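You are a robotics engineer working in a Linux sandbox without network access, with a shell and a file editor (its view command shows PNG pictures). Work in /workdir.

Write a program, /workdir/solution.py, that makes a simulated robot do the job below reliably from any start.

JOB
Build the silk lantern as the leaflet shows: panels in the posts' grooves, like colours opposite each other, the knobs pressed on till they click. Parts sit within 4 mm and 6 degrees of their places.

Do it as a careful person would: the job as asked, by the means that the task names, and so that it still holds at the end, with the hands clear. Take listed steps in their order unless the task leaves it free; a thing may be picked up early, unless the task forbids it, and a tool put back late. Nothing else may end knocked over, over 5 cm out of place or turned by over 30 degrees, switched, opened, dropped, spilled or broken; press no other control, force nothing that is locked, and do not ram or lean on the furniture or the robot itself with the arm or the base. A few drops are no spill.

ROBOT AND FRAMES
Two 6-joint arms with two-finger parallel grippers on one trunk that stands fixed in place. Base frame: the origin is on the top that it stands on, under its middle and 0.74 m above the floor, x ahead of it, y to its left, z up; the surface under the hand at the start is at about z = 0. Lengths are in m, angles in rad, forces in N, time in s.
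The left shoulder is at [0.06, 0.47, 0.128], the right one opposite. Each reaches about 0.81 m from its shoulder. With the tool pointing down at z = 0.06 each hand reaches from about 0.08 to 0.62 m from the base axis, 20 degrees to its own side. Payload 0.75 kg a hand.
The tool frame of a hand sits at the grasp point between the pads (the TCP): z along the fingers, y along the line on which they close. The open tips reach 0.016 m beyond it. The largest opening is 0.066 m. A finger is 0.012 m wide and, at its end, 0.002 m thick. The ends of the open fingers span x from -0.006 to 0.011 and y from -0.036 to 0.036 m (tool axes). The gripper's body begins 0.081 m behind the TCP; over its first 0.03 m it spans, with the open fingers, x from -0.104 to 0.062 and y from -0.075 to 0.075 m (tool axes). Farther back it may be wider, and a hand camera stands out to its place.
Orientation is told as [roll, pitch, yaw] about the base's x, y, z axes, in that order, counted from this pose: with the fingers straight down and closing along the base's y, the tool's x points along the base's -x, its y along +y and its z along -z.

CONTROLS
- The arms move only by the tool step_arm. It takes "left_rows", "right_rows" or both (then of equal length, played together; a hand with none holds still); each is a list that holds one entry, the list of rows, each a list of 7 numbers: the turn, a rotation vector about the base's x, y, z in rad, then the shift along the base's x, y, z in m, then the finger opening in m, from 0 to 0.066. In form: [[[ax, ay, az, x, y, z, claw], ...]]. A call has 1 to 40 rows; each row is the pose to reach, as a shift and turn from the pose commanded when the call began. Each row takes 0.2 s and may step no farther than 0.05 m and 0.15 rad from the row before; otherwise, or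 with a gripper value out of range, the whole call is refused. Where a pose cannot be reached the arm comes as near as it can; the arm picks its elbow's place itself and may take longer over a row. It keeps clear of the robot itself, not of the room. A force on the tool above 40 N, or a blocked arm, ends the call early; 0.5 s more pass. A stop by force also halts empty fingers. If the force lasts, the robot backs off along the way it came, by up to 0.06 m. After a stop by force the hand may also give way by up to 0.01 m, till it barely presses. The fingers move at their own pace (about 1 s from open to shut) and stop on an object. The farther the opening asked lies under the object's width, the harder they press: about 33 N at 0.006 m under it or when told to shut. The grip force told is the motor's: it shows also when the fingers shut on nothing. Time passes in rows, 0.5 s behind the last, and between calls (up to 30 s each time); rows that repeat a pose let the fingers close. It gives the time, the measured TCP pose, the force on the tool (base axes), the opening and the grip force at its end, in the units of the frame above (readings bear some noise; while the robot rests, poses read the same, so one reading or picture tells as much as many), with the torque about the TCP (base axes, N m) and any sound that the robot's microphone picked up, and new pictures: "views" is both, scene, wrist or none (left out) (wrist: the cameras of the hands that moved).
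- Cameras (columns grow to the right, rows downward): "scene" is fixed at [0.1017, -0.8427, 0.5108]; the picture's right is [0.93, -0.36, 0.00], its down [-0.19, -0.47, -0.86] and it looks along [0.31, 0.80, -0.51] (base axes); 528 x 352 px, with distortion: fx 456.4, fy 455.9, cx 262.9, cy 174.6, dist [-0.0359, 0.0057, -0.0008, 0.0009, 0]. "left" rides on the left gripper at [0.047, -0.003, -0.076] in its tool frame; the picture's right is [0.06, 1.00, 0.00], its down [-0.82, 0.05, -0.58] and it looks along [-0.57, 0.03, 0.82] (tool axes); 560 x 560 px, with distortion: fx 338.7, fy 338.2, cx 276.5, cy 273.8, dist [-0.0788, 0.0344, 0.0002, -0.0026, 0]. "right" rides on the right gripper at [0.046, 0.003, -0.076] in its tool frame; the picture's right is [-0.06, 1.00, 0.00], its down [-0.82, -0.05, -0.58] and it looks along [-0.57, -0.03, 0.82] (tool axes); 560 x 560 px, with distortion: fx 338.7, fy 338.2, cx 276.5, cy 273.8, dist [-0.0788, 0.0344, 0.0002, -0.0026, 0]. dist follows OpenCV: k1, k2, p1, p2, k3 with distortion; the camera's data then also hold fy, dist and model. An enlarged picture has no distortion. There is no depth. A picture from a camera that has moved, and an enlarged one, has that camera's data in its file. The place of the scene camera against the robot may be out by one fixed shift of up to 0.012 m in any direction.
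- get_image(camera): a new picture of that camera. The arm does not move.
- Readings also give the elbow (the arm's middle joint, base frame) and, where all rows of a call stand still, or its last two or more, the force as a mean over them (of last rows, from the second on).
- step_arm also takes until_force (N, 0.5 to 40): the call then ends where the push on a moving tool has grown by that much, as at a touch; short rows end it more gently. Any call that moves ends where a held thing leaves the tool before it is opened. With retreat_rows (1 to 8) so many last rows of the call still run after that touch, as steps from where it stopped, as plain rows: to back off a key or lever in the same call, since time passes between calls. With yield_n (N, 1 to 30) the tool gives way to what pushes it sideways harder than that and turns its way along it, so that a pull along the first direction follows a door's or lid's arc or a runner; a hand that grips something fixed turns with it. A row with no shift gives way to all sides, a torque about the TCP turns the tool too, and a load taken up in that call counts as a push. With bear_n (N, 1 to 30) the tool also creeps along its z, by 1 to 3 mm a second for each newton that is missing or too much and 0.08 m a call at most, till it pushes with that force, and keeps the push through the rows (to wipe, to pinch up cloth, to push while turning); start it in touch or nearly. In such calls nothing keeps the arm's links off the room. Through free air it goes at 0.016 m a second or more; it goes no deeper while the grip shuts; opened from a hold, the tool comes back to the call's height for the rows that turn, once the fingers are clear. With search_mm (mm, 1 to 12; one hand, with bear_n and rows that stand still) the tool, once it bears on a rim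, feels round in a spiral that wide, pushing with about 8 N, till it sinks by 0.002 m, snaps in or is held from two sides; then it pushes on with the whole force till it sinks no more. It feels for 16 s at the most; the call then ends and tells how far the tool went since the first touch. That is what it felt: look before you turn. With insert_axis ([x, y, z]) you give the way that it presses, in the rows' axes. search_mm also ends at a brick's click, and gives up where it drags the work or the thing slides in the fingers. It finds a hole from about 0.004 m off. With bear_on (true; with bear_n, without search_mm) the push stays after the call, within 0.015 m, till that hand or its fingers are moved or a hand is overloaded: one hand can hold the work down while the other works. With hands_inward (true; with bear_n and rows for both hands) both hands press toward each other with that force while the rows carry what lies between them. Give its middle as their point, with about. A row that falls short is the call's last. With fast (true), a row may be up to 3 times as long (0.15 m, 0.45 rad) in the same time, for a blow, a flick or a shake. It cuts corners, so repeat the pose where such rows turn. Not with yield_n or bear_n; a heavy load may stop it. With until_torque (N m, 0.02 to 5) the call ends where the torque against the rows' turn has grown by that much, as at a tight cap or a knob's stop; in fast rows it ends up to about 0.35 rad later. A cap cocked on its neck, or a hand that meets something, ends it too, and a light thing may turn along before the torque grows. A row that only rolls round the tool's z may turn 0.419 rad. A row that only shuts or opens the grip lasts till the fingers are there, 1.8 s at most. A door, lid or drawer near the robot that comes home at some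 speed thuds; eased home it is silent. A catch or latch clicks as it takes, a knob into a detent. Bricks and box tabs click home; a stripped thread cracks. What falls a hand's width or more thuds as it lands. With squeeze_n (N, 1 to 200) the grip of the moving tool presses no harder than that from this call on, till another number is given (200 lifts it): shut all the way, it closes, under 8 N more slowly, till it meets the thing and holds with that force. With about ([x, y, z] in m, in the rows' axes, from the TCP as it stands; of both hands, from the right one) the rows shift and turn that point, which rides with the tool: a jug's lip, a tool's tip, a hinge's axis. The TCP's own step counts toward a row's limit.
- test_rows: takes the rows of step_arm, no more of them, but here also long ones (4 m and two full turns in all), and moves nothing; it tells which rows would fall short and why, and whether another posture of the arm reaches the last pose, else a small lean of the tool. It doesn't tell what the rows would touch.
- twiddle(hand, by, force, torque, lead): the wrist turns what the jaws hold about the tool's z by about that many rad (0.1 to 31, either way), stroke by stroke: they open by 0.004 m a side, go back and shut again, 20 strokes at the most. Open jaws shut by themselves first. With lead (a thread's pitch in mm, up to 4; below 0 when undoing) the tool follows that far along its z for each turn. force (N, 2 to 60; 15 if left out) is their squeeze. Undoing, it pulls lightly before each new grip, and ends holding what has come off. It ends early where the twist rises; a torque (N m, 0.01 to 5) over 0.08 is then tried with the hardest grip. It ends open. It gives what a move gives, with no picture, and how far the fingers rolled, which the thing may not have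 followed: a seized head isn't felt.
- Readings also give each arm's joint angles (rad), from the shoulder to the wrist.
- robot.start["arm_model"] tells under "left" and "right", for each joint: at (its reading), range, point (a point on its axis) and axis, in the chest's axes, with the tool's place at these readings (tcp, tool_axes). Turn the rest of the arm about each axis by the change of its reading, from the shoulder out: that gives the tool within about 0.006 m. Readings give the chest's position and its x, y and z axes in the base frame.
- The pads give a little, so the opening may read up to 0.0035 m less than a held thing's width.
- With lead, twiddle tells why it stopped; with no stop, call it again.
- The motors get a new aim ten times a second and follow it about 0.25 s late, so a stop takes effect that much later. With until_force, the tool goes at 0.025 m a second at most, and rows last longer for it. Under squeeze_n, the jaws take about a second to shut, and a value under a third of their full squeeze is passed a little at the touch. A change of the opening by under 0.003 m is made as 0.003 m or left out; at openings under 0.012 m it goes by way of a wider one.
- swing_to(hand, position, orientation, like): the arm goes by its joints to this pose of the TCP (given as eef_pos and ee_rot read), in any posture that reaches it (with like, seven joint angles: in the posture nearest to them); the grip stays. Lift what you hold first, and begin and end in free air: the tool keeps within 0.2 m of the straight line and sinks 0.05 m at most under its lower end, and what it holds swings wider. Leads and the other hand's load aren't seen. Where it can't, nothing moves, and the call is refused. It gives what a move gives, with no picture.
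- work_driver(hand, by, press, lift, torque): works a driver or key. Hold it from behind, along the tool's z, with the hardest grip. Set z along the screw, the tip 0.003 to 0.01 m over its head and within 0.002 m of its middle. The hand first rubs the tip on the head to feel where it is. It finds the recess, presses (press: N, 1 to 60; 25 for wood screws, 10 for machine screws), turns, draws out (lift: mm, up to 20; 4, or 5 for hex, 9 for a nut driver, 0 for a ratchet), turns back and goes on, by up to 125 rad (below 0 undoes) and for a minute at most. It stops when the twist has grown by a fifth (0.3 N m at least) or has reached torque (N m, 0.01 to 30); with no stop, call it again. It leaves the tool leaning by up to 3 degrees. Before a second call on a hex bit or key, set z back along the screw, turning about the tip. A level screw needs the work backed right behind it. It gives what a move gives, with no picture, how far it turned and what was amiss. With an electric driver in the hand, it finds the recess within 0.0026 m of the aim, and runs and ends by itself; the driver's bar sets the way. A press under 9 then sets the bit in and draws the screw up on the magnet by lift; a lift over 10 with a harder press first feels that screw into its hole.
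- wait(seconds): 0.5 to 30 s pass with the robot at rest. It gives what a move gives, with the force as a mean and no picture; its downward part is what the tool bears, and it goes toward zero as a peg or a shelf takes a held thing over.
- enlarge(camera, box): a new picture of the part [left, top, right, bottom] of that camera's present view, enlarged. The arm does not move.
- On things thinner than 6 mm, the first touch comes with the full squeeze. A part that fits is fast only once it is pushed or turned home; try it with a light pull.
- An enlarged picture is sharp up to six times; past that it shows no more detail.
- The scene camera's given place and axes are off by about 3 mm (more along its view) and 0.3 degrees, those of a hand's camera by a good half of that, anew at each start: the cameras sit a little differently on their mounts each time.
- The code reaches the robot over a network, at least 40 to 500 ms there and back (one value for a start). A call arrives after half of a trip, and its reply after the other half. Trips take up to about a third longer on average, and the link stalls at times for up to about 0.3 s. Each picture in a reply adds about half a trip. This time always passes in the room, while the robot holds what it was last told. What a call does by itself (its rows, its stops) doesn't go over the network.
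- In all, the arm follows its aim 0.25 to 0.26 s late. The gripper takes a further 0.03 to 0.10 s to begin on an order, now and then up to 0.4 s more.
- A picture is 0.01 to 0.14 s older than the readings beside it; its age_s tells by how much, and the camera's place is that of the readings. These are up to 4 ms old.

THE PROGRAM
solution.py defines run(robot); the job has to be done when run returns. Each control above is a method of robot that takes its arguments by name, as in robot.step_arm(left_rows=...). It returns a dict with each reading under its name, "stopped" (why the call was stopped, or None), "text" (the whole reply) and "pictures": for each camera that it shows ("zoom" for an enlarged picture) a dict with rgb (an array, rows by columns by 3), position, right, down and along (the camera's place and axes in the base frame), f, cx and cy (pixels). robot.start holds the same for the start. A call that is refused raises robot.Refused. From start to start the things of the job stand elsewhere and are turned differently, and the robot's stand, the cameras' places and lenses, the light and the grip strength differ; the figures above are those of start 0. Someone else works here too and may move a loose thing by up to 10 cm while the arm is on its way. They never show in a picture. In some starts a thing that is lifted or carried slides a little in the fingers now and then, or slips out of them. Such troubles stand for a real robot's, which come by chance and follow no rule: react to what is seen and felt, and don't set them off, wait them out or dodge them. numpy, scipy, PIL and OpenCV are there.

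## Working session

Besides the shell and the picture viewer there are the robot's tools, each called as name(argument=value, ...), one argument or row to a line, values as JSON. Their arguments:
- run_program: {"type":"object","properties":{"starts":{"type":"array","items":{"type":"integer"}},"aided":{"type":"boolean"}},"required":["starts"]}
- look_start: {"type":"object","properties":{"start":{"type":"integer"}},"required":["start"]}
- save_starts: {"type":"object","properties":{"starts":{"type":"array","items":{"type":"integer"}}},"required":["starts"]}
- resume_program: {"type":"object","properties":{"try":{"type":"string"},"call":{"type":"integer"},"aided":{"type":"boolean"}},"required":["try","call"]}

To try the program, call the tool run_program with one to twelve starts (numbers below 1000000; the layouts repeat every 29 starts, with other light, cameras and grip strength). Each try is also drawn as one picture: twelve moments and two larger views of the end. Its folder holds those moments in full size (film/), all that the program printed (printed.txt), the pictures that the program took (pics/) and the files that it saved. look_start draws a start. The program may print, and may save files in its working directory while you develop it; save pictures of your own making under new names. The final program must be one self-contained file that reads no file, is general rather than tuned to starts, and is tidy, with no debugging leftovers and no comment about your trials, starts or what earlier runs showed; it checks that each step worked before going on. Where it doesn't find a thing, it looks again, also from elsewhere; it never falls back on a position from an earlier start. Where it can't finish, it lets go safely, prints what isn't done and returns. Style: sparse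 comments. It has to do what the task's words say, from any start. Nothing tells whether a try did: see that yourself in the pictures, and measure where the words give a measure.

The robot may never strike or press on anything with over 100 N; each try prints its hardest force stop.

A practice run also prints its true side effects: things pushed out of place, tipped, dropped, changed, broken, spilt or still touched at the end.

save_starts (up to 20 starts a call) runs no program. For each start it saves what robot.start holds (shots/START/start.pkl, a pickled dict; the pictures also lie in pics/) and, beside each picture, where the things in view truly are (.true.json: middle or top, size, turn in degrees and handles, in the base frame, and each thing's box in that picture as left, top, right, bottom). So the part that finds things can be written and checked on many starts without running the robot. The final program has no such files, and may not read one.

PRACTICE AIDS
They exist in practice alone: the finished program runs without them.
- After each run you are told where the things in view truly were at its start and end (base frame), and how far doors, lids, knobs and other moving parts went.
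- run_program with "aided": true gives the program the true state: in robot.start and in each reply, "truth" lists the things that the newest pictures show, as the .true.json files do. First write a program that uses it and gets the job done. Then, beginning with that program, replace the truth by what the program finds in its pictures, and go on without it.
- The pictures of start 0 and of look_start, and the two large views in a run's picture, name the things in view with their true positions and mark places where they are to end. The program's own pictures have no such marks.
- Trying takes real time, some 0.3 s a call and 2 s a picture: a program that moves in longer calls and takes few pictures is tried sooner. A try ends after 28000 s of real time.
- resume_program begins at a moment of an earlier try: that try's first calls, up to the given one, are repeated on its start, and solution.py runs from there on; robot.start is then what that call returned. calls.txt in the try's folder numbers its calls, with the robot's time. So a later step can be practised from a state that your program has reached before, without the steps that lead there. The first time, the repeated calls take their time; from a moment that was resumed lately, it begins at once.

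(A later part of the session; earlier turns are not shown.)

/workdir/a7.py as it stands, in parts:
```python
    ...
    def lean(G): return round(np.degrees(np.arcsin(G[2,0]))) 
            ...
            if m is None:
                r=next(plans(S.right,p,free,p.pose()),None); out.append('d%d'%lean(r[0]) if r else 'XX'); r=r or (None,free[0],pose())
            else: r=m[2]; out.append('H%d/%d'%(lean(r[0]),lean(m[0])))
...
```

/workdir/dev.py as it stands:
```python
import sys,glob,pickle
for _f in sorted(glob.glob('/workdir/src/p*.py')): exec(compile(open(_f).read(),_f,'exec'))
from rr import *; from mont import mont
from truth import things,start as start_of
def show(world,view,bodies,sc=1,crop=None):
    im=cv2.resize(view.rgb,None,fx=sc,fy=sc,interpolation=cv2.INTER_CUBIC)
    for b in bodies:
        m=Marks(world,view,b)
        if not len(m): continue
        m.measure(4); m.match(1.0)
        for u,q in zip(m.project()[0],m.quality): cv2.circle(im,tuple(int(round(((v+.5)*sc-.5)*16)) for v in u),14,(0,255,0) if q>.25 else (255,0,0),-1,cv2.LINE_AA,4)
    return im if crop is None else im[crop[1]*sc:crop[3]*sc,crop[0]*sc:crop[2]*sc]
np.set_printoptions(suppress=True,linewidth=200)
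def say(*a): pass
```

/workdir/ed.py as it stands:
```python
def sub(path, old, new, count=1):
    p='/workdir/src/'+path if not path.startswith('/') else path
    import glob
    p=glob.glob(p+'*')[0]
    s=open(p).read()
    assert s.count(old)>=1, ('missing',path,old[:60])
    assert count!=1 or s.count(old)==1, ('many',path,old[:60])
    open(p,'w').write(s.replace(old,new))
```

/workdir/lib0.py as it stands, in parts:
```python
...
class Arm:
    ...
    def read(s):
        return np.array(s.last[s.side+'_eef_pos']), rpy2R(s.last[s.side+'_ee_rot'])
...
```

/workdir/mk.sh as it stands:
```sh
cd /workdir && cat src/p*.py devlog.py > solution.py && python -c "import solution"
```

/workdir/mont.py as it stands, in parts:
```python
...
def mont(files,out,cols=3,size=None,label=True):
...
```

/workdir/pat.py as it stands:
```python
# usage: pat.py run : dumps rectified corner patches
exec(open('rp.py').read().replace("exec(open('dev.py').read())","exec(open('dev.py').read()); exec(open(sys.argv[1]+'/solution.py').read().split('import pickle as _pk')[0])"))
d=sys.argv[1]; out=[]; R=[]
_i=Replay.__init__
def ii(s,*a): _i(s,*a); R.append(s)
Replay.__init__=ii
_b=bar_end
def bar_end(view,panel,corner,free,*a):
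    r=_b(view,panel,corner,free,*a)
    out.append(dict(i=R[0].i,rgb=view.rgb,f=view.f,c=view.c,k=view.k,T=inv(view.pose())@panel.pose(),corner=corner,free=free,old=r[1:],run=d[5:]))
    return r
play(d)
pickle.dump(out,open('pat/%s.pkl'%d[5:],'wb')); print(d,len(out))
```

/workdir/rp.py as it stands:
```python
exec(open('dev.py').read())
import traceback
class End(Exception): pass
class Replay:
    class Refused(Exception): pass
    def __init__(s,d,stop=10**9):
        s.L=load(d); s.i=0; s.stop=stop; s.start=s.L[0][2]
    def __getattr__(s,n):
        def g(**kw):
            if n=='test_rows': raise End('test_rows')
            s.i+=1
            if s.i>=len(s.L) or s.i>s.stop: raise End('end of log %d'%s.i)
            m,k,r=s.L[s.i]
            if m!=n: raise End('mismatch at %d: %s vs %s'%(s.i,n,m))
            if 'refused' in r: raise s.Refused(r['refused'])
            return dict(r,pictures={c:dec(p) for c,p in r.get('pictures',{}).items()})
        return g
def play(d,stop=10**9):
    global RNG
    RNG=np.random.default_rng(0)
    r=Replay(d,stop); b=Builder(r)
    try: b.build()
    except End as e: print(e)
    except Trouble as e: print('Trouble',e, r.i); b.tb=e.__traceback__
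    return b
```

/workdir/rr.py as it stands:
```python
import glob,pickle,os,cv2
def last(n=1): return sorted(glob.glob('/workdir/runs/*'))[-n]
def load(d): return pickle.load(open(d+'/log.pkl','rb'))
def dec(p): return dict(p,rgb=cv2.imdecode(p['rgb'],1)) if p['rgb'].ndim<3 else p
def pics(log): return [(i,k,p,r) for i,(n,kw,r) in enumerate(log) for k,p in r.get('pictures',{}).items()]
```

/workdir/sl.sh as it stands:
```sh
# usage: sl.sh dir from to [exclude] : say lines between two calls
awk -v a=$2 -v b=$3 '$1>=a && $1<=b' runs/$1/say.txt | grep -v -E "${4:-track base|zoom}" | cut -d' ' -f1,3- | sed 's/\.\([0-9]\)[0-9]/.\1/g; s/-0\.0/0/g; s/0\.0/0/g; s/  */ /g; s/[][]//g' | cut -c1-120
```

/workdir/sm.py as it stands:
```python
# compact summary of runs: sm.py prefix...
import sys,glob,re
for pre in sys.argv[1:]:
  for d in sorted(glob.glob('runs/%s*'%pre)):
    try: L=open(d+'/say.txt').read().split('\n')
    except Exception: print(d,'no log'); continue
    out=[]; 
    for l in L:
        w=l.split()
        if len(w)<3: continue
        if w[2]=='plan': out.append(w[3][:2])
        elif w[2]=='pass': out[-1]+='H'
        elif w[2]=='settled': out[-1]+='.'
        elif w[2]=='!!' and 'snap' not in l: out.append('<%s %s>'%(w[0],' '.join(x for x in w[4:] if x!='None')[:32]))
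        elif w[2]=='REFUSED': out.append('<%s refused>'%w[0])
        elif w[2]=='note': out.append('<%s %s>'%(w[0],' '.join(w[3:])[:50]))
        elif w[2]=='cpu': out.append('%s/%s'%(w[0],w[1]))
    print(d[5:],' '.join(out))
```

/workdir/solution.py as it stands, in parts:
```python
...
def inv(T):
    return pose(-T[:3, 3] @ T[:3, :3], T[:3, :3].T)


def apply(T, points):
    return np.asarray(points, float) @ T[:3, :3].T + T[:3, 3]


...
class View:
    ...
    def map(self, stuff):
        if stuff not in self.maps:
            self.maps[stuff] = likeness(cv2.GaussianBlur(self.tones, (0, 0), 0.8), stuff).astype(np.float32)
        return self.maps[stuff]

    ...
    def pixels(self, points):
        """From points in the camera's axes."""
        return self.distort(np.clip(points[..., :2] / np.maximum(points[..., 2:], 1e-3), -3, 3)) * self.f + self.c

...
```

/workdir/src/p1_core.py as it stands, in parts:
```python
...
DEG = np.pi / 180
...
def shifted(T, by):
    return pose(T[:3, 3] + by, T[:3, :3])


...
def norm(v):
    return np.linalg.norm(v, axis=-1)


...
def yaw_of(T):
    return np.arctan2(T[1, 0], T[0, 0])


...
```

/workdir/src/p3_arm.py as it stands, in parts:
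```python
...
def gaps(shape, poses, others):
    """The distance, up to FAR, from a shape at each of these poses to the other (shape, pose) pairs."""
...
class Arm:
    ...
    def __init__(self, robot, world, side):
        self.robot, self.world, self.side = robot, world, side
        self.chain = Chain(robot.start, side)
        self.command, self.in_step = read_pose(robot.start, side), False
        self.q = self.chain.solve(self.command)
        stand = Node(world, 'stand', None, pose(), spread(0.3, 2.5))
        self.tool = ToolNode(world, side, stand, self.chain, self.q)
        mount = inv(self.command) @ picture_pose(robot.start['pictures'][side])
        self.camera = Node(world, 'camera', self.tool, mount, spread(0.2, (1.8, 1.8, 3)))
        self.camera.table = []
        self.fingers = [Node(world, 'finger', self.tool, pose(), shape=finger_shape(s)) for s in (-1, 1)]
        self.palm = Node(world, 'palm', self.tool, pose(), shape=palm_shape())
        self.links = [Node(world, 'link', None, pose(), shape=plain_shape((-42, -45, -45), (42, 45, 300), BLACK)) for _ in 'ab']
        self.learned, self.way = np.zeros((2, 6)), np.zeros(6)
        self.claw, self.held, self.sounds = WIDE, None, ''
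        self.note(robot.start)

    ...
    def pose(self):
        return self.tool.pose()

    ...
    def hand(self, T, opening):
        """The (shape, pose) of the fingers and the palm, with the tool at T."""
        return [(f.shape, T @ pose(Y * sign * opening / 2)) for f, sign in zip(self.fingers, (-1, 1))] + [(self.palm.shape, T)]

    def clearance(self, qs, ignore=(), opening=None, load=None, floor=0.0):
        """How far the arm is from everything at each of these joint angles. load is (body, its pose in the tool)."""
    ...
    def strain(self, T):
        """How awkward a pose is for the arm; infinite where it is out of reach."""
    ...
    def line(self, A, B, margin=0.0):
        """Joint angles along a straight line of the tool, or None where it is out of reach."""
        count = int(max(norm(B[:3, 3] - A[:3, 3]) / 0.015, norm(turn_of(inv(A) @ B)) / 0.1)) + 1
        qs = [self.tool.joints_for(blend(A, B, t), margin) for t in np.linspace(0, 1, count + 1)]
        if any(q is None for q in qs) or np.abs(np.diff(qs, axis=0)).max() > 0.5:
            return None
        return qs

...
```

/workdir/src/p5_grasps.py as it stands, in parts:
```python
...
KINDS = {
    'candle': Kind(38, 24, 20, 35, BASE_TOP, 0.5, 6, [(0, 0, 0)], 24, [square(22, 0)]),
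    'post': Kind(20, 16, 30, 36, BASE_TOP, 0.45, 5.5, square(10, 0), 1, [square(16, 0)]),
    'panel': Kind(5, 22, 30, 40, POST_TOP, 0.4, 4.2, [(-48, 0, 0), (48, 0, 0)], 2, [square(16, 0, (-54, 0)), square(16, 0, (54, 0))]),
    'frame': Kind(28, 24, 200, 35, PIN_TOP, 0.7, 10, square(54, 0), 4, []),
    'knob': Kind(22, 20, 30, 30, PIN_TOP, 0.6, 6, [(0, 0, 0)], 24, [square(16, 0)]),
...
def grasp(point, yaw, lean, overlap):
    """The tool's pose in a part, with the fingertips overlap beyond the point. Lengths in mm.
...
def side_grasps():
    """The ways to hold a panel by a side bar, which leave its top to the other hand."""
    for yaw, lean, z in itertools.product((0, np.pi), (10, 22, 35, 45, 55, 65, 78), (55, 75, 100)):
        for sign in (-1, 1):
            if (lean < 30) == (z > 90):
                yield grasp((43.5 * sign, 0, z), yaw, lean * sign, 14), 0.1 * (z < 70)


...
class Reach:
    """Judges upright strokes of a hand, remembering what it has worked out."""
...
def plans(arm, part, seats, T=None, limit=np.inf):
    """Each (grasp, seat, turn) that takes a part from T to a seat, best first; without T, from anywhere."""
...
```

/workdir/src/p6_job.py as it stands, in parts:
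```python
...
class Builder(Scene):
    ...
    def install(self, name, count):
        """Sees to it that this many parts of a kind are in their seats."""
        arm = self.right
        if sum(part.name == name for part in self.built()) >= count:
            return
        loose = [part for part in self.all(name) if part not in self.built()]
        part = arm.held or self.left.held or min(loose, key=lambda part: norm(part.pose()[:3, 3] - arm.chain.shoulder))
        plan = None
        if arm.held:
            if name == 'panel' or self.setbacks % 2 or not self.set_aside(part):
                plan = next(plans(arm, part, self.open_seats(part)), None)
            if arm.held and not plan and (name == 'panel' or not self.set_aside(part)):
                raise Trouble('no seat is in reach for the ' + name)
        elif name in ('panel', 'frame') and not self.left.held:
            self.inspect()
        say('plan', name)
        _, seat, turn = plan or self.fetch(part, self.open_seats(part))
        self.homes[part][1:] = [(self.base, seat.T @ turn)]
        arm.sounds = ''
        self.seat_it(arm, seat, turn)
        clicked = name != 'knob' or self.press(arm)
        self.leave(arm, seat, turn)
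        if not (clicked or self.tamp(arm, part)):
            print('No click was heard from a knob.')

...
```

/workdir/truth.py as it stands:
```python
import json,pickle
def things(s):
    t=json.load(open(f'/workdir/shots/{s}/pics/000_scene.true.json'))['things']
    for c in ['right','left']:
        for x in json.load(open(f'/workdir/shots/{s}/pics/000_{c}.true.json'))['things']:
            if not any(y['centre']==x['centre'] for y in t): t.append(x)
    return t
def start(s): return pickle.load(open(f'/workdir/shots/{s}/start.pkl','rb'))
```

```bash
cd /workdir && python3 - <<'E'
s=open('a7.py').read()
s=s.replace("                r=next(plans(S.right,p,free,p.pose()),None);","""                mine=Reach(S.left); kind=KINDS['panel']; print(p.T[:2,3],yaw_of(p.T)/DEG,'opts',[(lean(G),round(yaw_of(t)/DEG)) for G,_,t in plans(S.right,p,free)])
                for side,c in side_grasps():
                    st=mine.strain(p.pose()@side,kind.lift)
                    if st<9: qs=S.left.line(p.pose()@side,shifted(p.pose()@side,Z*.04)); print('  ',lean(side),side[:3,3].round(3),'%.1f'%st,qs and S.left.clearance(qs,[p],kind.open,floor=-.003).min().round(4))
                r=next(plans(S.right,p,free,p.pose()),None);""")
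open('a8.py','w').write(s)
E
python3 a8.py 6 28
```

```text
[0.451 0.025] 18.0 opts [(0, 180), (0, 0), (-8, 180), (-8, 0), (8, 180), (8, 0), (-15, 180), (-15, 0), (15, 0), (15, 180)]
   -22 [-0.042  0.     0.103] 0.5 0.0048
   -35 [-0.043  0.     0.058] 0.1 -0.0216
   -35 [-0.043  0.     0.078] 0.2 -0.0224
   -45 [-0.043  0.     0.058] 0.2 -0.0259
   -45 [-0.043  0.     0.078] 0.2 -0.0267
   -55 [-0.044  0.     0.058] 0.2 -0.0277
   -55 [-0.044  0.     0.078] 0.2 -0.0264
   -65 [-0.044  0.     0.058] 0.3 -0.0277
   -65 [-0.044  0.     0.078] 0.2 -0.0279
   -78 [-0.045  0.     0.058] 0.4 -0.0293
   -78 [-0.045  0.     0.078] 0.3 -0.0302
   22 [-0.047  0.     0.101] 0.4 0.0048
   35 [-0.047  0.     0.055] 0.1 -0.0153
   35 [-0.047  0.     0.075] 0.2 -0.0104
   45 [-0.047  0.     0.055] 0.1 -0.0247
   45 [-0.047  0.     0.075] 0.2 -0.0213
   55 [-0.047  0.     0.054] 0.2 -0.0277
   55 [-0.047  0.     0.074] 0.2 -0.0264
   65 [-0.046  0.     0.054] 0.2 -0.0277
   65 [-0.046  0.     0.074] 0.2 -0.0279
   78 [-0.046  0.     0.053] 0.3 -0.0339
   78 [-0.046  0.     0.073] 0.3 -0.0302
6 0.1 D-8 D-15 XX H-8/55 1s
[0.492 0.131] -36.0 opts [(0, 180), (0, 0), (-8, 180), (-8, 0), (8, 0), (8, 180), (-15, 180), (-15, 0), (15, 0), (15, 180)]
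   -10 [-0.041  0.     0.102] 0.0 0.0038
   -22 [-0.042  0.     0.103] 0.0 0.004
   -35 [-0.043  0.     0.058] 0.2 0.0039
   -35 [-0.043  0.     0.078] 0.1 0.0053
   65 [-0.046  0.     0.074] 1.6 -0.0116
28 0.4 H0/65 H0/65 H0/65 XX 2s
```

```bash
cd /workdir && cat > a9.py <<'E'
exec(open('t2.py').read())
class R: start=start_of(28)
S=Builder(R); kind=KINDS['panel']; giver,taker=S.left,S.right
for z in (45,55,75):
  for yaw,sg in ((0,1),(np.pi,-1)):
    for lean in (28,35,40,45):
        side=grasp((43.5*sg,0,z),yaw,lean*sg,14); row=[]
        for l in (0,-8,-15,8):
            G=grasp((-27,0,109.5),0,l,11); stroke=np.array([shifted(G,Z*h) for h in (0,.03,.06)])
            row.append(min(gaps(shape, stroke @ T, giver.hand(side, kind.open)).min() for shape, T in taker.hand(pose(), kind.open))*1000)
        print(z,lean*sg,side[:3,3].round(3),np.round(row))
E
python3 a9.py
```

```text
45 28 [0.047 0.    0.046] [ -6.  13.  25. -21.]
45 35 [0.047 0.    0.045] [12. 22. 31. -6.]
45 40 [0.047 0.    0.045] [15. 26. 43.  5.]
45 45 [0.047 0.    0.045] [19. 39. 49.  7.]
45 -28 [ 0.042 -0.     0.048] [-24. -16. -26. -30.]
45 -35 [ 0.043 -0.     0.048] [-22. -27. -13. -23.]
45 -40 [ 0.043 -0.     0.048] [-28. -13. -11. -24.]
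45 -45 [ 0.043 -0.     0.048] [-22. -16.   1. -25.]
55 28 [0.047 0.    0.056] [-11.   9.  20. -15.]
55 35 [0.047 0.    0.055] [ 6. 15. 25. -9.]
55 40 [0.047 0.    0.055] [ 8. 20. 38. -5.]
55 45 [0.047 0.    0.055] [12. 30. 46. -3.]
55 -28 [ 0.042 -0.     0.058] [-26. -17. -30. -26.]
55 -35 [ 0.043 -0.     0.058] [-22. -26. -12. -19.]
55 -40 [ 0.043 -0.     0.058] [-23. -20. -17. -23.]
55 -45 [ 0.043 -0.     0.058] [-24. -23.  -5. -27.]
75 28 [0.047 0.    0.076] [-16.  -4.   7. -21.]
75 35 [0.047 0.    0.075] [-14.   1.  13. -24.]
75 40 [0.047 0.    0.075] [ -8.   5.  20. -23.]
75 45 [0.047 0.    0.075] [ -3.  16.  27. -14.]
75 -28 [ 0.042 -0.     0.078] [-24. -16. -26. -30.]
75 -35 [ 0.043 -0.     0.078] [-22. -27. -25. -23.]
75 -40 [ 0.043 -0.     0.078] [-28. -19. -30. -24.]
75 -45 [ 0.043 -0.     0.078] [-22. -30. -20. -25.]
```

```bash
cd /workdir && python3 - <<'E'
from ed import sub
sub('p6',"""        part = arm.held or self.left.held or min(loose, key=lambda part: norm(part.pose()[:3, 3] - arm.chain.shoulder))
""","""        loose.sort(key=lambda part: norm(part.pose()[:3, 3] - arm.chain.shoulder))
        part = arm.held or self.left.held or loose[self.setbacks % len(loose)]
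""")
E
bash mk.sh
```

```text
(no output)
```

run_program(
  starts=[3,6,5],
)

```text
start 3: the program ran to its end; ended at 1256 s after 606 calls; force stops 0; side effects: none; picture: runs/026_start3/film.png
truly, at the start (base frame, m): lantern base middle [0.465, -0.208, 0.015], turned -91.0 degrees; battery candle middle [0.638, -0.464, 0.033], turned -34.0 degrees; grooved post middle [0.379, -0.361, 0.088], turned -89.0 degrees; grooved post middle [0.381, -0.421, 0.088], turned 1.0 degrees; grooved post middle [0.441, -0.42, 0.088], turned -89.0 degrees; grooved post middle [0.439, -0.36, 0.088], turned -179.0 degrees; pink silk panel middle [0.453, 0.162, 0.065], turned 5.0 degrees; teal silk panel middle [0.456, 0.121, 0.065], turned 5.0 degrees; pink silk panel middle [0.464, 0.025, 0.065], turned 5.0 degrees; teal silk panel middle [0.46, 0.075, 0.065], turned 5.0 degrees; lantern frame middle [0.2, 0.116, 0.006], turned -136.0 degrees; brass knob middle [0.401, -0.072, 0.013], turned 49.0 degrees; brass knob middle [0.275, -0.353, 0.013], turned -94.0 degrees; brass knob middle [0.497, -0.35, 0.013], turned -42.0 degrees; brass knob middle [0.582, -0.47, 0.013], turned -66.0 degrees; panel holder middle [0.458, 0.096, 0.014], turned -85.0 degrees
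truly, at the end (base frame, m): lantern base middle [0.428, -0.222, 0.015], turned -90.0 degrees; battery candle middle [0.428, -0.221, 0.041], turned -7.0 degrees; grooved post middle [0.375, -0.167, 0.088], turned -90.0 degrees; grooved post middle [0.374, -0.275, 0.088], turned 0.0 degrees; grooved post middle [0.482, -0.276, 0.088], turned 90.0 degrees; grooved post middle [0.483, -0.168, 0.088], turned 179.0 degrees; pink silk panel middle [0.452, 0.161, 0.065], turned 6.0 degrees; teal silk panel middle [0.318, 0.049, 0.048], turned 129.0 degrees; pink silk panel middle [0.428, -0.275, 0.087], turned 180.0 degrees; teal silk panel middle [0.374, -0.222, 0.087], turned -90.0 degrees; lantern frame middle [0.2, 0.116, 0.006], turned -136.0 degrees; brass knob middle [0.401, -0.072, 0.013], turned 49.0 degrees; brass knob middle [0.275, -0.353, 0.013], turned -94.0 degrees; brass knob middle [0.497, -0.35, 0.013], turned -42.0 degrees; brass knob middle [0.582, -0.47, 0.013], turned -66.0 degrees; leaf collar middle [0.26, 0.435, 0.011], turned -60.0 degrees
Setback: the candle is not in its place
Setback: the panel slipped out of the hand
Setback: cannot find the panel
Setback: cannot find the panel
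Setback: cannot find the panel
Setback: cannot find the panel
Setback: cannot find the panel
Setback: cannot find the panel
Stopped: gave up after too many setbacks. Not in place: panel, panel, frame, knob, knob, knob, knob.

start 6: the program ran to its end; ended at 707 s after 578 calls; force stops 0; side effects: none; picture: runs/026_start6/film.png
truly, at the start (base frame, m): lantern base middle [0.273, -0.135, 0.015], turned 92.0 degrees; battery candle middle [0.284, -0.498, 0.033], turned -82.0 degrees; grooved post middle [0.388, -0.396, 0.088], turned -120.0 degrees; grooved post middle [0.357, -0.448, 0.088], turned -30.0 degrees; grooved post middle [0.409, -0.478, 0.088], turned -120.0 degrees; grooved post middle [0.439, -0.426, 0.088], turned 150.0 degrees; pink silk panel middle [0.438, 0.064, 0.065], turned 18.0 degrees; teal silk panel middle [0.451, 0.025, 0.065], turned 18.0 degrees; pink silk panel middle [0.481, -0.067, 0.065], turned 18.0 degrees; teal silk panel middle [0.465, -0.019, 0.065], turned 18.0 degrees; lantern frame middle [0.258, 0.098, 0.006], turned 76.0 degrees; brass knob middle [0.345, -0.248, 0.013], turned -33.0 degrees; brass knob middle [0.297, -0.358, 0.013], turned 83.0 degrees; brass knob middle [0.552, -0.462, 0.013], turned -126.0 degrees; brass knob middle [0.459, -0.338, 0.013], turned 101.0 degrees; poppy stem middle [0.5, 0.357, 0.075], turned -90.0 degrees
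truly, at the end (base frame, m): lantern base middle [0.273, -0.135, 0.015], turned 92.0 degrees; battery candle middle [0.273, -0.135, 0.041], turned 98.0 degrees; grooved post middle [0.218, -0.082, 0.088], turned -89.0 degrees; grooved post middle [0.329, -0.187, 0.088], turned 92.0 degrees; grooved post middle [0.221, -0.19, 0.088], turned 2.0 degrees; grooved post middle [0.326, -0.079, 0.088], turned -178.0 degrees; pink silk panel middle [0.438, 0.064, 0.065], turned 18.0 degrees; teal silk panel middle [0.451, 0.025, 0.065], turned 18.0 degrees; pink silk panel middle [0.219, -0.135, 0.087], turned 92.0 degrees; teal silk panel middle [0.476, -0.229, 0.002], turned 45.0 degrees; lantern frame middle [0.258, 0.098, 0.006], turned 76.0 degrees; brass knob middle [0.345, -0.248, 0.013], turned -33.0 degrees; brass knob middle [0.297, -0.358, 0.013], turned 83.0 degrees; brass knob middle [0.552, -0.462, 0.013], turned -126.0 degrees; leaf collar middle [0.26, 0.435, 0.011], turned -60.0 degrees; leaf collar middle [0.255, 0.55, 0.011], turned -108.0 degrees
Setback: cannot tell how the panel sits in the hand
Setback: cannot tell how the panel sits in the hand
Setback: cannot tell how the panel sits in the hand
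Setback: cannot tell how the panel sits in the hand
Setback: cannot tell how the panel sits in the hand
Setback: cannot tell how the panel sits in the hand
Setback: cannot tell how the panel sits in the hand
Stopped: gave up after too many setbacks. Not in place: panel, panel, panel, frame, knob, knob, knob, knob.

start 5: the program ran to its end; ended at 901 s after 648 calls; force stops 0; side effects: none; picture: runs/026_start5/film.png
truly, at the start (base frame, m): lantern base middle [0.377, -0.15, 0.015], turned -85.0 degrees; battery candle middle [0.261, -0.44, 0.033], turned -174.0 degrees; grooved post middle [0.414, -0.449, 0.088], turned -73.0 degrees; grooved post middle [0.432, -0.507, 0.088], turned 17.0 degrees; grooved post middle [0.489, -0.489, 0.088], turned -73.0 degrees; grooved post middle [0.471, -0.431, 0.088], turned -163.0 degrees; pink silk panel middle [0.427, 0.169, 0.065], turned 6.0 degrees; teal silk panel middle [0.432, 0.128, 0.065], turned 6.0 degrees; pink silk panel middle [0.442, 0.032, 0.065], turned 6.0 degrees; teal silk panel middle [0.437, 0.082, 0.065], turned 6.0 degrees; lantern frame middle [0.17, 0.042, 0.006], turned -112.0 degrees; brass knob middle [0.492, -0.09, 0.013], turned 130.0 degrees; brass knob middle [0.491, -0.277, 0.013], turned -89.0 degrees; brass knob middle [0.227, -0.2, 0.013], turned 3.0 degrees; brass knob middle [0.264, -0.304, 0.013], turned 112.0 degrees; stepped block middle [0.365, 0.55, 0.027], turned -90.0 degrees
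truly, at the end (base frame, m): lantern base middle [0.377, -0.15, 0.015], turned -85.0 degrees; battery candle middle [0.377, -0.15, 0.041], turned -131.0 degrees; grooved post middle [0.328, -0.209, 0.088], turned 6.0 degrees; grooved post middle [0.435, -0.199, 0.088], turned 95.0 degrees; grooved post middle [0.425, -0.092, 0.088], turned -175.0 degrees; grooved post middle [0.318, -0.102, 0.088], turned -84.0 degrees; pink silk panel middle [0.427, 0.169, 0.065], turned 6.0 degrees; teal silk panel middle [0.432, 0.128, 0.065], turned 6.0 degrees; pink silk panel middle [0.381, -0.204, 0.087], turned -175.0 degrees; teal silk panel middle [0.095, -0.116, 0.002], turned -90.0 degrees; lantern frame middle [0.17, 0.042, 0.006], turned -112.0 degrees; brass knob middle [0.433, -0.285, 0.013], turned 129.0 degrees; brass knob middle [0.491, -0.277, 0.013], turned -89.0 degrees; brass knob middle [0.227, -0.2, 0.013], turned 3.0 degrees; brass knob middle [0.264, -0.304, 0.013], turned 112.0 degrees; leaf collar middle [0.26, 0.435, 0.011], turned -60.0 degrees
Setback: the candle is not in its place
Setback: cannot tell how the panel sits in the hand
Setback: cannot tell how the panel sits in the hand
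Setback: no seat is in reach for the panel
Setback: no seat is in reach for the panel
Setback: no seat is in reach for the panel
Setback: no seat is in reach for the panel
Setback: no seat is in reach for the panel
Stopped: gave up after too many setbacks. Not in place: panel, panel, panel, frame, knob, knob, knob, knob.
```

```bash
cd /workdir; python3 sm.py 026 | cut -c1-520; grep -n "gauge" runs/026_start6/say.txt | awk '$1+0>0' | cut -d: -f2 | awk '$1>330' | cut -d' ' -f1,6- | head -12;  grep "gauge" runs/026_start5/say.txt | awk '$1>400' | cut -d' ' -f1,6- | head -24
```

```text
026_start3 <35 draw [-42.63 -14.42 0.00]> ca <44 the candle is not in its place> <51 found candle 1.59 [738.92 -478.71 0.01] 0.00> ca <51 aside candle right [0.34 0.03] [0.51 0.14 -0.85]>. po. po. po.. po.. paH. paH. paH <420 stopped in row 22 (left hand): t> <421 the panel slipped out of the hand> <430 found panel 1.25 [201.78 -40.71 107.72] 0.80> <440 found panel 1.25 [201.78 -40.71 107.72] 0.80> <454 found panel 1.25 [201.78 -40.71 107.72] 0.80> <454 cannot find the panel> <459 found panel 1.25 [201.78 -40.71 10
026_start5 <35 aside knob right [0.44 -0.29] [0.12 0.07 -0.99]> ca. <87 the candle is not in its place> <94 found candle 2.06 [389.73 -155.41 11.14] 0.43> po. po. po. po. paH. paH.. <483 cannot tell how the panel sits in the hand> pa.. <629 cannot tell how the panel sits in the hand> <631 no seat is in reach for the panel> <633 no seat is in reach for the panel> <635 no seat is in reach for the panel> <637 no seat is in reach for the panel> <639 no seat is in reach for the panel> 648/t901
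026_start6 ca. po. po. po.... po. pa. pa <353 cannot tell how the panel sits in the hand> pa <389 cannot tell how the panel sits in the hand> pa <425 cannot tell how the panel sits in the hand> pa <461 cannot tell how the panel sits in the hand> pa <497 cannot tell how the panel sits in the hand> pa <533 cannot tell how the panel sits in the hand> pa <569 cannot tell how the panel sits in the hand> 578/t707
333 [0.00 0.00 -0.38] [1.96 1.25 0.65]
338 [0.12 0.88 -0.12] [1.77 1.32 0.69]
343 [0.00 -0.12 2.62] [1.96 1.32 0.89]
348 [0.12 -0.12 3.38] [2.03 1.31 0.72]
353 [0.00 -0.12 -1.62] [1.83 1.31 0.42]
359 [0.12 -0.12] [1.98 1.34]
364 [0.00 -0.12 5.88] [1.91 1.32 1.30]
369 [0.12 -0.88 0.00] [1.95 1.26 1.41]
374 [0.00 0.88 0.25] [1.86 1.33 0.64]
379 [0.00 -0.12 3.12] [1.97 1.34 0.75]
384 [0.12 -0.12 3.50] [1.97 1.34 0.81]
389 [0.00 0.00 -0.75] [1.76 1.30 0.45]
402 [0.00 2.00 0.00] [1.45 1.00 1.62]
407 [0.00 -6.25 0.00] [1.71 0.80 1.63]
412 [0.12 0.00 0.00] [2.30 1.29 1.51]
416 [0.00 0.00] [2.24 1.28]
421 [0.00 0.00] [2.28 1.28]
427 [0.00 0.12] [2.21 1.28]
437 [0.00 0.12] [2.23 1.28]
441 [0.12 0.12] [2.32 1.28]
445 [0.00 0.12] [2.12 1.29]
449 [0.00 9.38] [2.26 1.31]
453 [0.75 0.12] [1.53 0.95]
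458 [0.00 1.12 6.12] [1.56 1.02 1.13]
463 [0.00 1.75 0.00] [1.47 1.01 1.60]
468 [0.00 10.25 0.00] [1.47 0.79 1.63]
473 [0.00 0.12 0.00] [1.47 0.94 1.63]
478 [0.12 -0.25 0.00] [1.52 0.94 1.59]
483 [-0.12 -7.75 0.00] [1.53 0.77 1.66]
489 [0.25 0.00] [2.24 1.29]
494 [0.25 -0.12 0.12] [2.24 1.28 1.54]
499 [0.00 0.00 0.00] [2.25 1.28 1.51]
503 [0.00 0.00] [2.23 1.28]
508 [0.00 0.00] [2.22 1.28]
514 [0.00 0.12] [2.23 1.28]
525 [0.00 0.12] [2.17 1.28]
```

View /workdir/runs/026_start3/film.png

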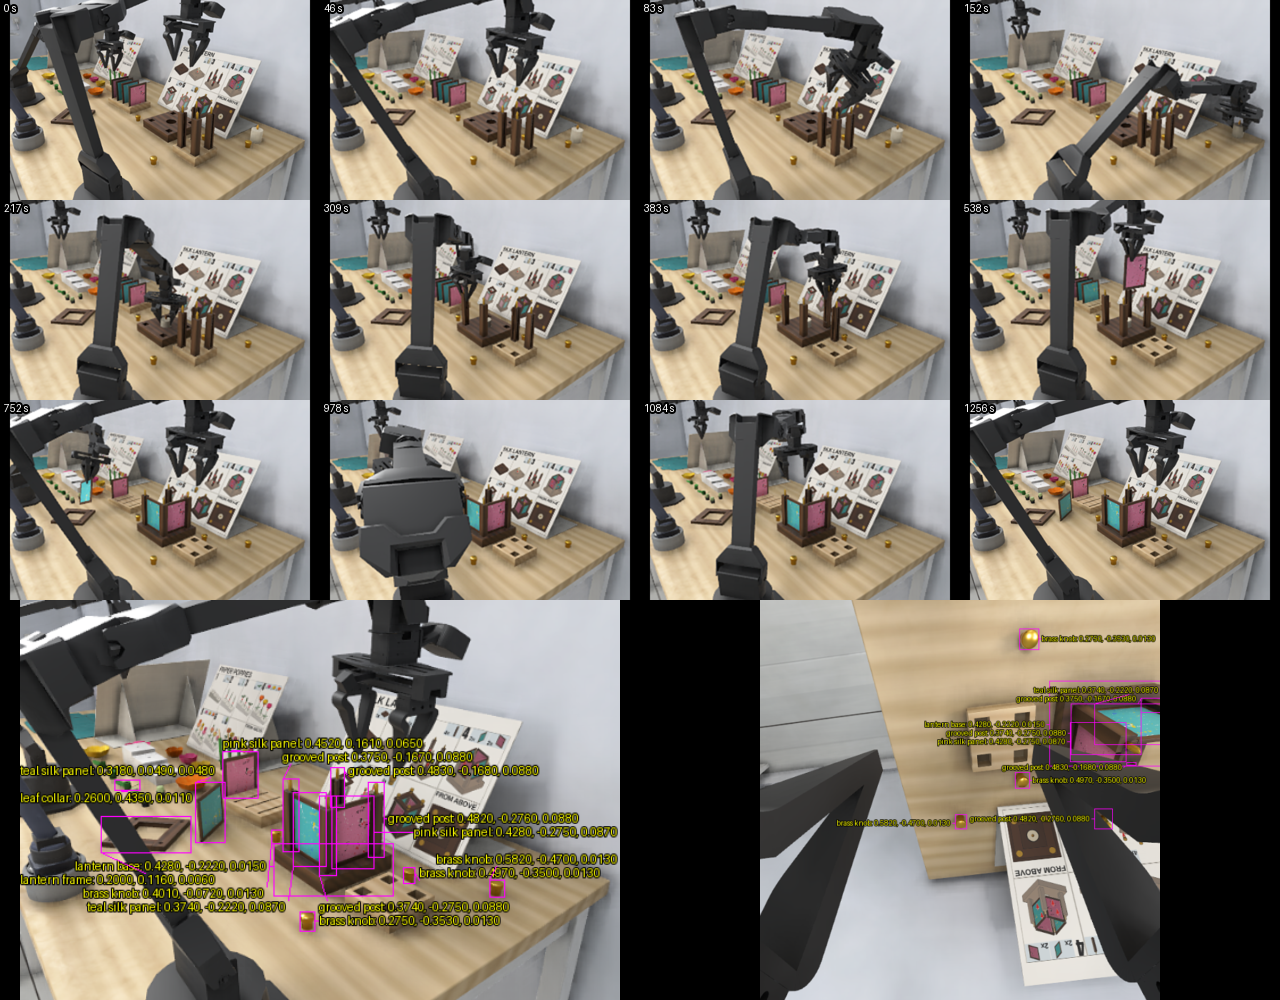

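```bash
cd /workdir && ./sl.sh 026_start5 76 95 'zoom|base|guess' | tail -22 | cut -c1-100; python3 - <<'E'
exec(open('rr.py').read())
L=load('runs/026_start3')
for i in range(416,423):
    n,kw,r=L[i]; print(i,n,len(kw.get('left_rows',[[]])[0]),r.get('clock'),r.get('left_eef_pos'),r.get('left_opening'),r.get('left_grip_force'),str(r.get('stopped'))[:50],r.get('heard'))
print(np.round(L[420][1]['left_rows'][0],3)[::3,3:6].tolist())
E
grep -E "^4[01][0-9] " runs/026_start3/say.txt | grep -E "pass|grip" | cut -c1-150; (OMP_NUM_THREADS=1 python3 pat.py runs/026_start6 | tail -1 & OMP_NUM_THREADS=1 python3 pat.py runs/026_start5 | tail -1; wait)
```

```text
82 stage 15.0 13.0 13.0 0.4 0 -13.0
84 track candle 0.9 179 0.9 16409
84 sight 0.2 0.2 0 -0.2 0.1 -3.0
84 stage 22.0 19.5 19.5 0.4 0 -19.5
87 track candle 0.9 123 0.9 7969
87 seated candle 1.9 0 0 0 0 -0.1 3.6
87 note the candle is not in its place
94 track candle 0.9 0.9 51 55 0.7 0.8 1652 1786
94 track candle 0.9 0.9 53 57 0.6 0.8 1874 2071
94 track candle 0.9 0.9 52 57 0.6 0.7 1965 2070
94 track candle 0.8 0.6 47 49 0.7 0.9 1447 1610
94 track candle 0 0.2 0 58 0 0.3 0 2060
94 track candle 0.8 1.0 12 15 0.7 0.6 1480 1358
94 track candle 0.5 0.5 13 21 0.7 0.6 1532 1220
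94 track candle 0.5 0.6 12 13 0.7 0.7 1542 1437
94 track candle 0.4 1.0 21 14 0.7 0.7 1378 1606
94 track candle 0.5 0.2 36 35 0.8 0.7 1129 1138
94 track candle 0.3 0.3 47 44 0.8 0.6 1039 1112
94 track candle 0.3 0.2 41 44 0.7 0.7 1082 1081
94 track candle 0.2 0.2 36 33 0.5 0.4 1263 1195
94 note found candle 2.0 389.7 -155.4 11.1 0.4
94 plan post
416 step_arm 8 738.6 [0.4138, 0.1087, 0.0932] 0.0265 0.0 None None
417 step_arm 2 740.1 [0.4132, 0.108, 0.0923] 0.0038 24.8 None None
418 step_arm 9 742.6 [0.4129, 0.1081, 0.1314] 0.0035 25.3 None None
419 step_arm 40 751.9 [0.2534, 0.0412, 0.1738] 0.0035 24.7 None None
420 step_arm 22 757.0 [0.232, -0.017, 0.181] 0.0 19.8 stopped in row 22 (left hand): the held thing left thud
421 wait 0 759.2 [0.232, -0.017, 0.1809] 0.0 19.5 None None
422 wait 0 760.4 [0.232, -0.0169, 0.1809] 0.0 19.5 None None
410 t723 pass [0.23 -0.01 0.19] [0.98 0.00 -0.21] [-0.04 0.00 0.08]
417 t740 grip panel 3.80 0.81 [0.53 -1.31 -0.21]
runs/026_start6 162
runs/026_start5 162Traceback (most recent call last):
  File "<stdin>", line 5, in <module>
NameError: name 'np' is not defined. Did you mean: 'n'?
```

```bash
cd /workdir && rm -f v/a.png; OMP_NUM_THREADS=1 python3 - <<'E'
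exec(open('dev.py').read())
out=[]
for d,idx in (('runs/026_start6',(330,333,343,364)),('runs/026_start5',(399,401,448,449))):
    L=load(d)
    for i in idx:
        try: im=dec(list(L[i][2]['pictures'].values())[0])['rgb'].copy()
        except Exception: im=np.zeros((560,560,3),np.uint8)
        cv2.putText(im,str(i),(5,20),0,.7,(255,255,0),2); out.append(im)
mont(out,'v/a.png',4,330)
E
./sl.sh 026_start5 385 450 'zoom|track' | cut -c1-90 | head -40
```

```text
388 gauge 0.3 8.3 2.1 1.3
388 sight 0.1 -11.8 0.3 17.7 0.3 5.0
388 stage 50 50.6 45.0 -3.8 -1.1 -45.0 -4.3 -0.6 -55.5
392 gauge 0.3 1.6 1.5 1.0
392 sight 0.1 -12.3 0.3 18.2 0.3 4.7
397 gauge 0 1.2 5.3 1.5 1.0 1.3
397 sight 0.2 -9.7 0.5 18.5 0.4 1.3
402 gauge 0 2.0 0 1.4 1.0 1.6
402 sight 0.2 -8.6 0.3 16.4 0.5 1.6
407 gauge 0 -6.2 0 1.7 0.8 1.6
407 sight 0.1 -5.5 0.2 10.2 0.3 2.3
412 gauge 0.1 0 0 2.3 1.2 1.5
412 sight 0.1 -5.5 0.3 10.2 0.3 2.2
416 gauge 0 0 2.2 1.2
416 sight 0.1 -5.5 0.3 10.2 0.3 2.2
421 gauge 0 0 2.2 1.2
423 sight 0.2 -5.5 0.2 10.2 0.3 2.2
427 gauge 0 0.1 2.2 1.2
429 sight 0.1 -5.5 0.3 10.2 0.3 2.2
433 settled panel 1 0.4 -0.4 0.5 1.7 -0.5 0.7 1.7
437 gauge 0 0.1 2.2 1.2
437 sight 0.1 -5.5 0.3 10.2 0.3 2.2
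437 stage 4.2 3.2 3.0 -1.0 0 -3.0 -1.0 0.2 -3.1
441 gauge 0.1 0.1 2.3 1.2
441 sight 0.1 -5.5 0.3 10.2 0.3 2.2
441 stage 8.2 8.2 8.2 -0.4 0 -8.2 -0.4 0.4 -8.4
445 gauge 0 0.1 2.1 1.2
445 sight 0.1 -5.5 0.3 10.2 0.3 2.2
445 stage 15.0 14.8 14.8 0.3 -1.2 -15.0 0.3 -1.2 -14.8
449 gauge 0 9.3 2.2 1.3
449 sight 0.1 -12.2 0.3 18.6 0.3 5.4
449 stage 50 49.3 43.7 -5.9 0.1 -43.7 -6.6 -0.2 -55.4
```

View /workdir/v/a.png

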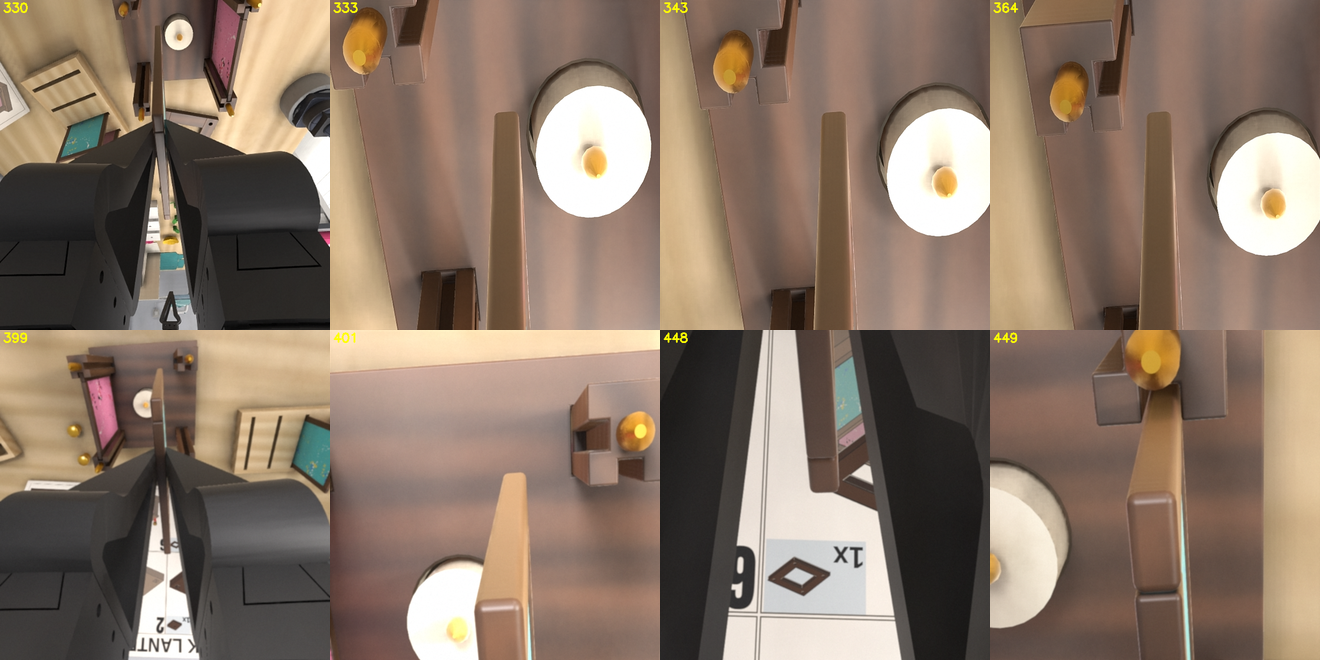

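```bash
cd /workdir && rm -f v/a.png; python3 -c "
from truth import things
print([t for t in things(5) if 'candle' in t['name']][0])" | cut -c1-400; cat > o2.py <<'E'
exec(open('rp.py').read().replace("exec(open('dev.py').read())","exec(open('dev.py').read()); exec(open(sys.argv[1]+'/solution.py').read().split('import pickle as _pk')[0])"))
d=sys.argv[1]; name=sys.argv[2]; idx=list(map(int,sys.argv[3:])); ims={}; R=[]
_fit=fit
def fit(world,views,bodies):
    r=_fit(world,views,bodies); i=R[0].i; b=[b for b in bodies if b.name==name]
    if i in idx and views and b:
        v=views[0]; px=v.pixels(apply(inv(v.pose())@b[0].pose(),b[0].shape.cloud)); c=px.mean(0).astype(int); h=int(np.ptp(px,axis=0).max()*.65); c=np.clip(c,h,559-h)
        ims[i]=show(world,v,b,3,(c[0]-h,c[1]-h,c[0]+h,c[1]+h))
    return r
_i=Replay.__init__
def ii(s,*a): _i(s,*a); R.append(s)
Replay.__init__=ii
play(d,max(idx)); print(list(ims)); mont(list(ims.values()),'v/a.png',4,330)
E
grep -E "track candle" runs/026_start5/say.txt | cut -d' ' -f1 | uniq | tr '\n' ' '; OMP_NUM_THREADS=1 python3 o2.py runs/026_start5 candle 58 60 66 67 68 84 87
```

```text
{'name': 'battery candle', 'centre': [0.261, -0.44, 0.033], 'size': [0.038, 0.038, 0.065], 'yaw': -174.0, 'tilt': 0, 'foot_top_z': [0.0, 0.065], 'box': [407, 162, 420, 182]}
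52 54 62 64 67 78 80 82 84 87 94 Setback: the candle is not in its place
end of log 88
[67, 68, 84, 87]
```

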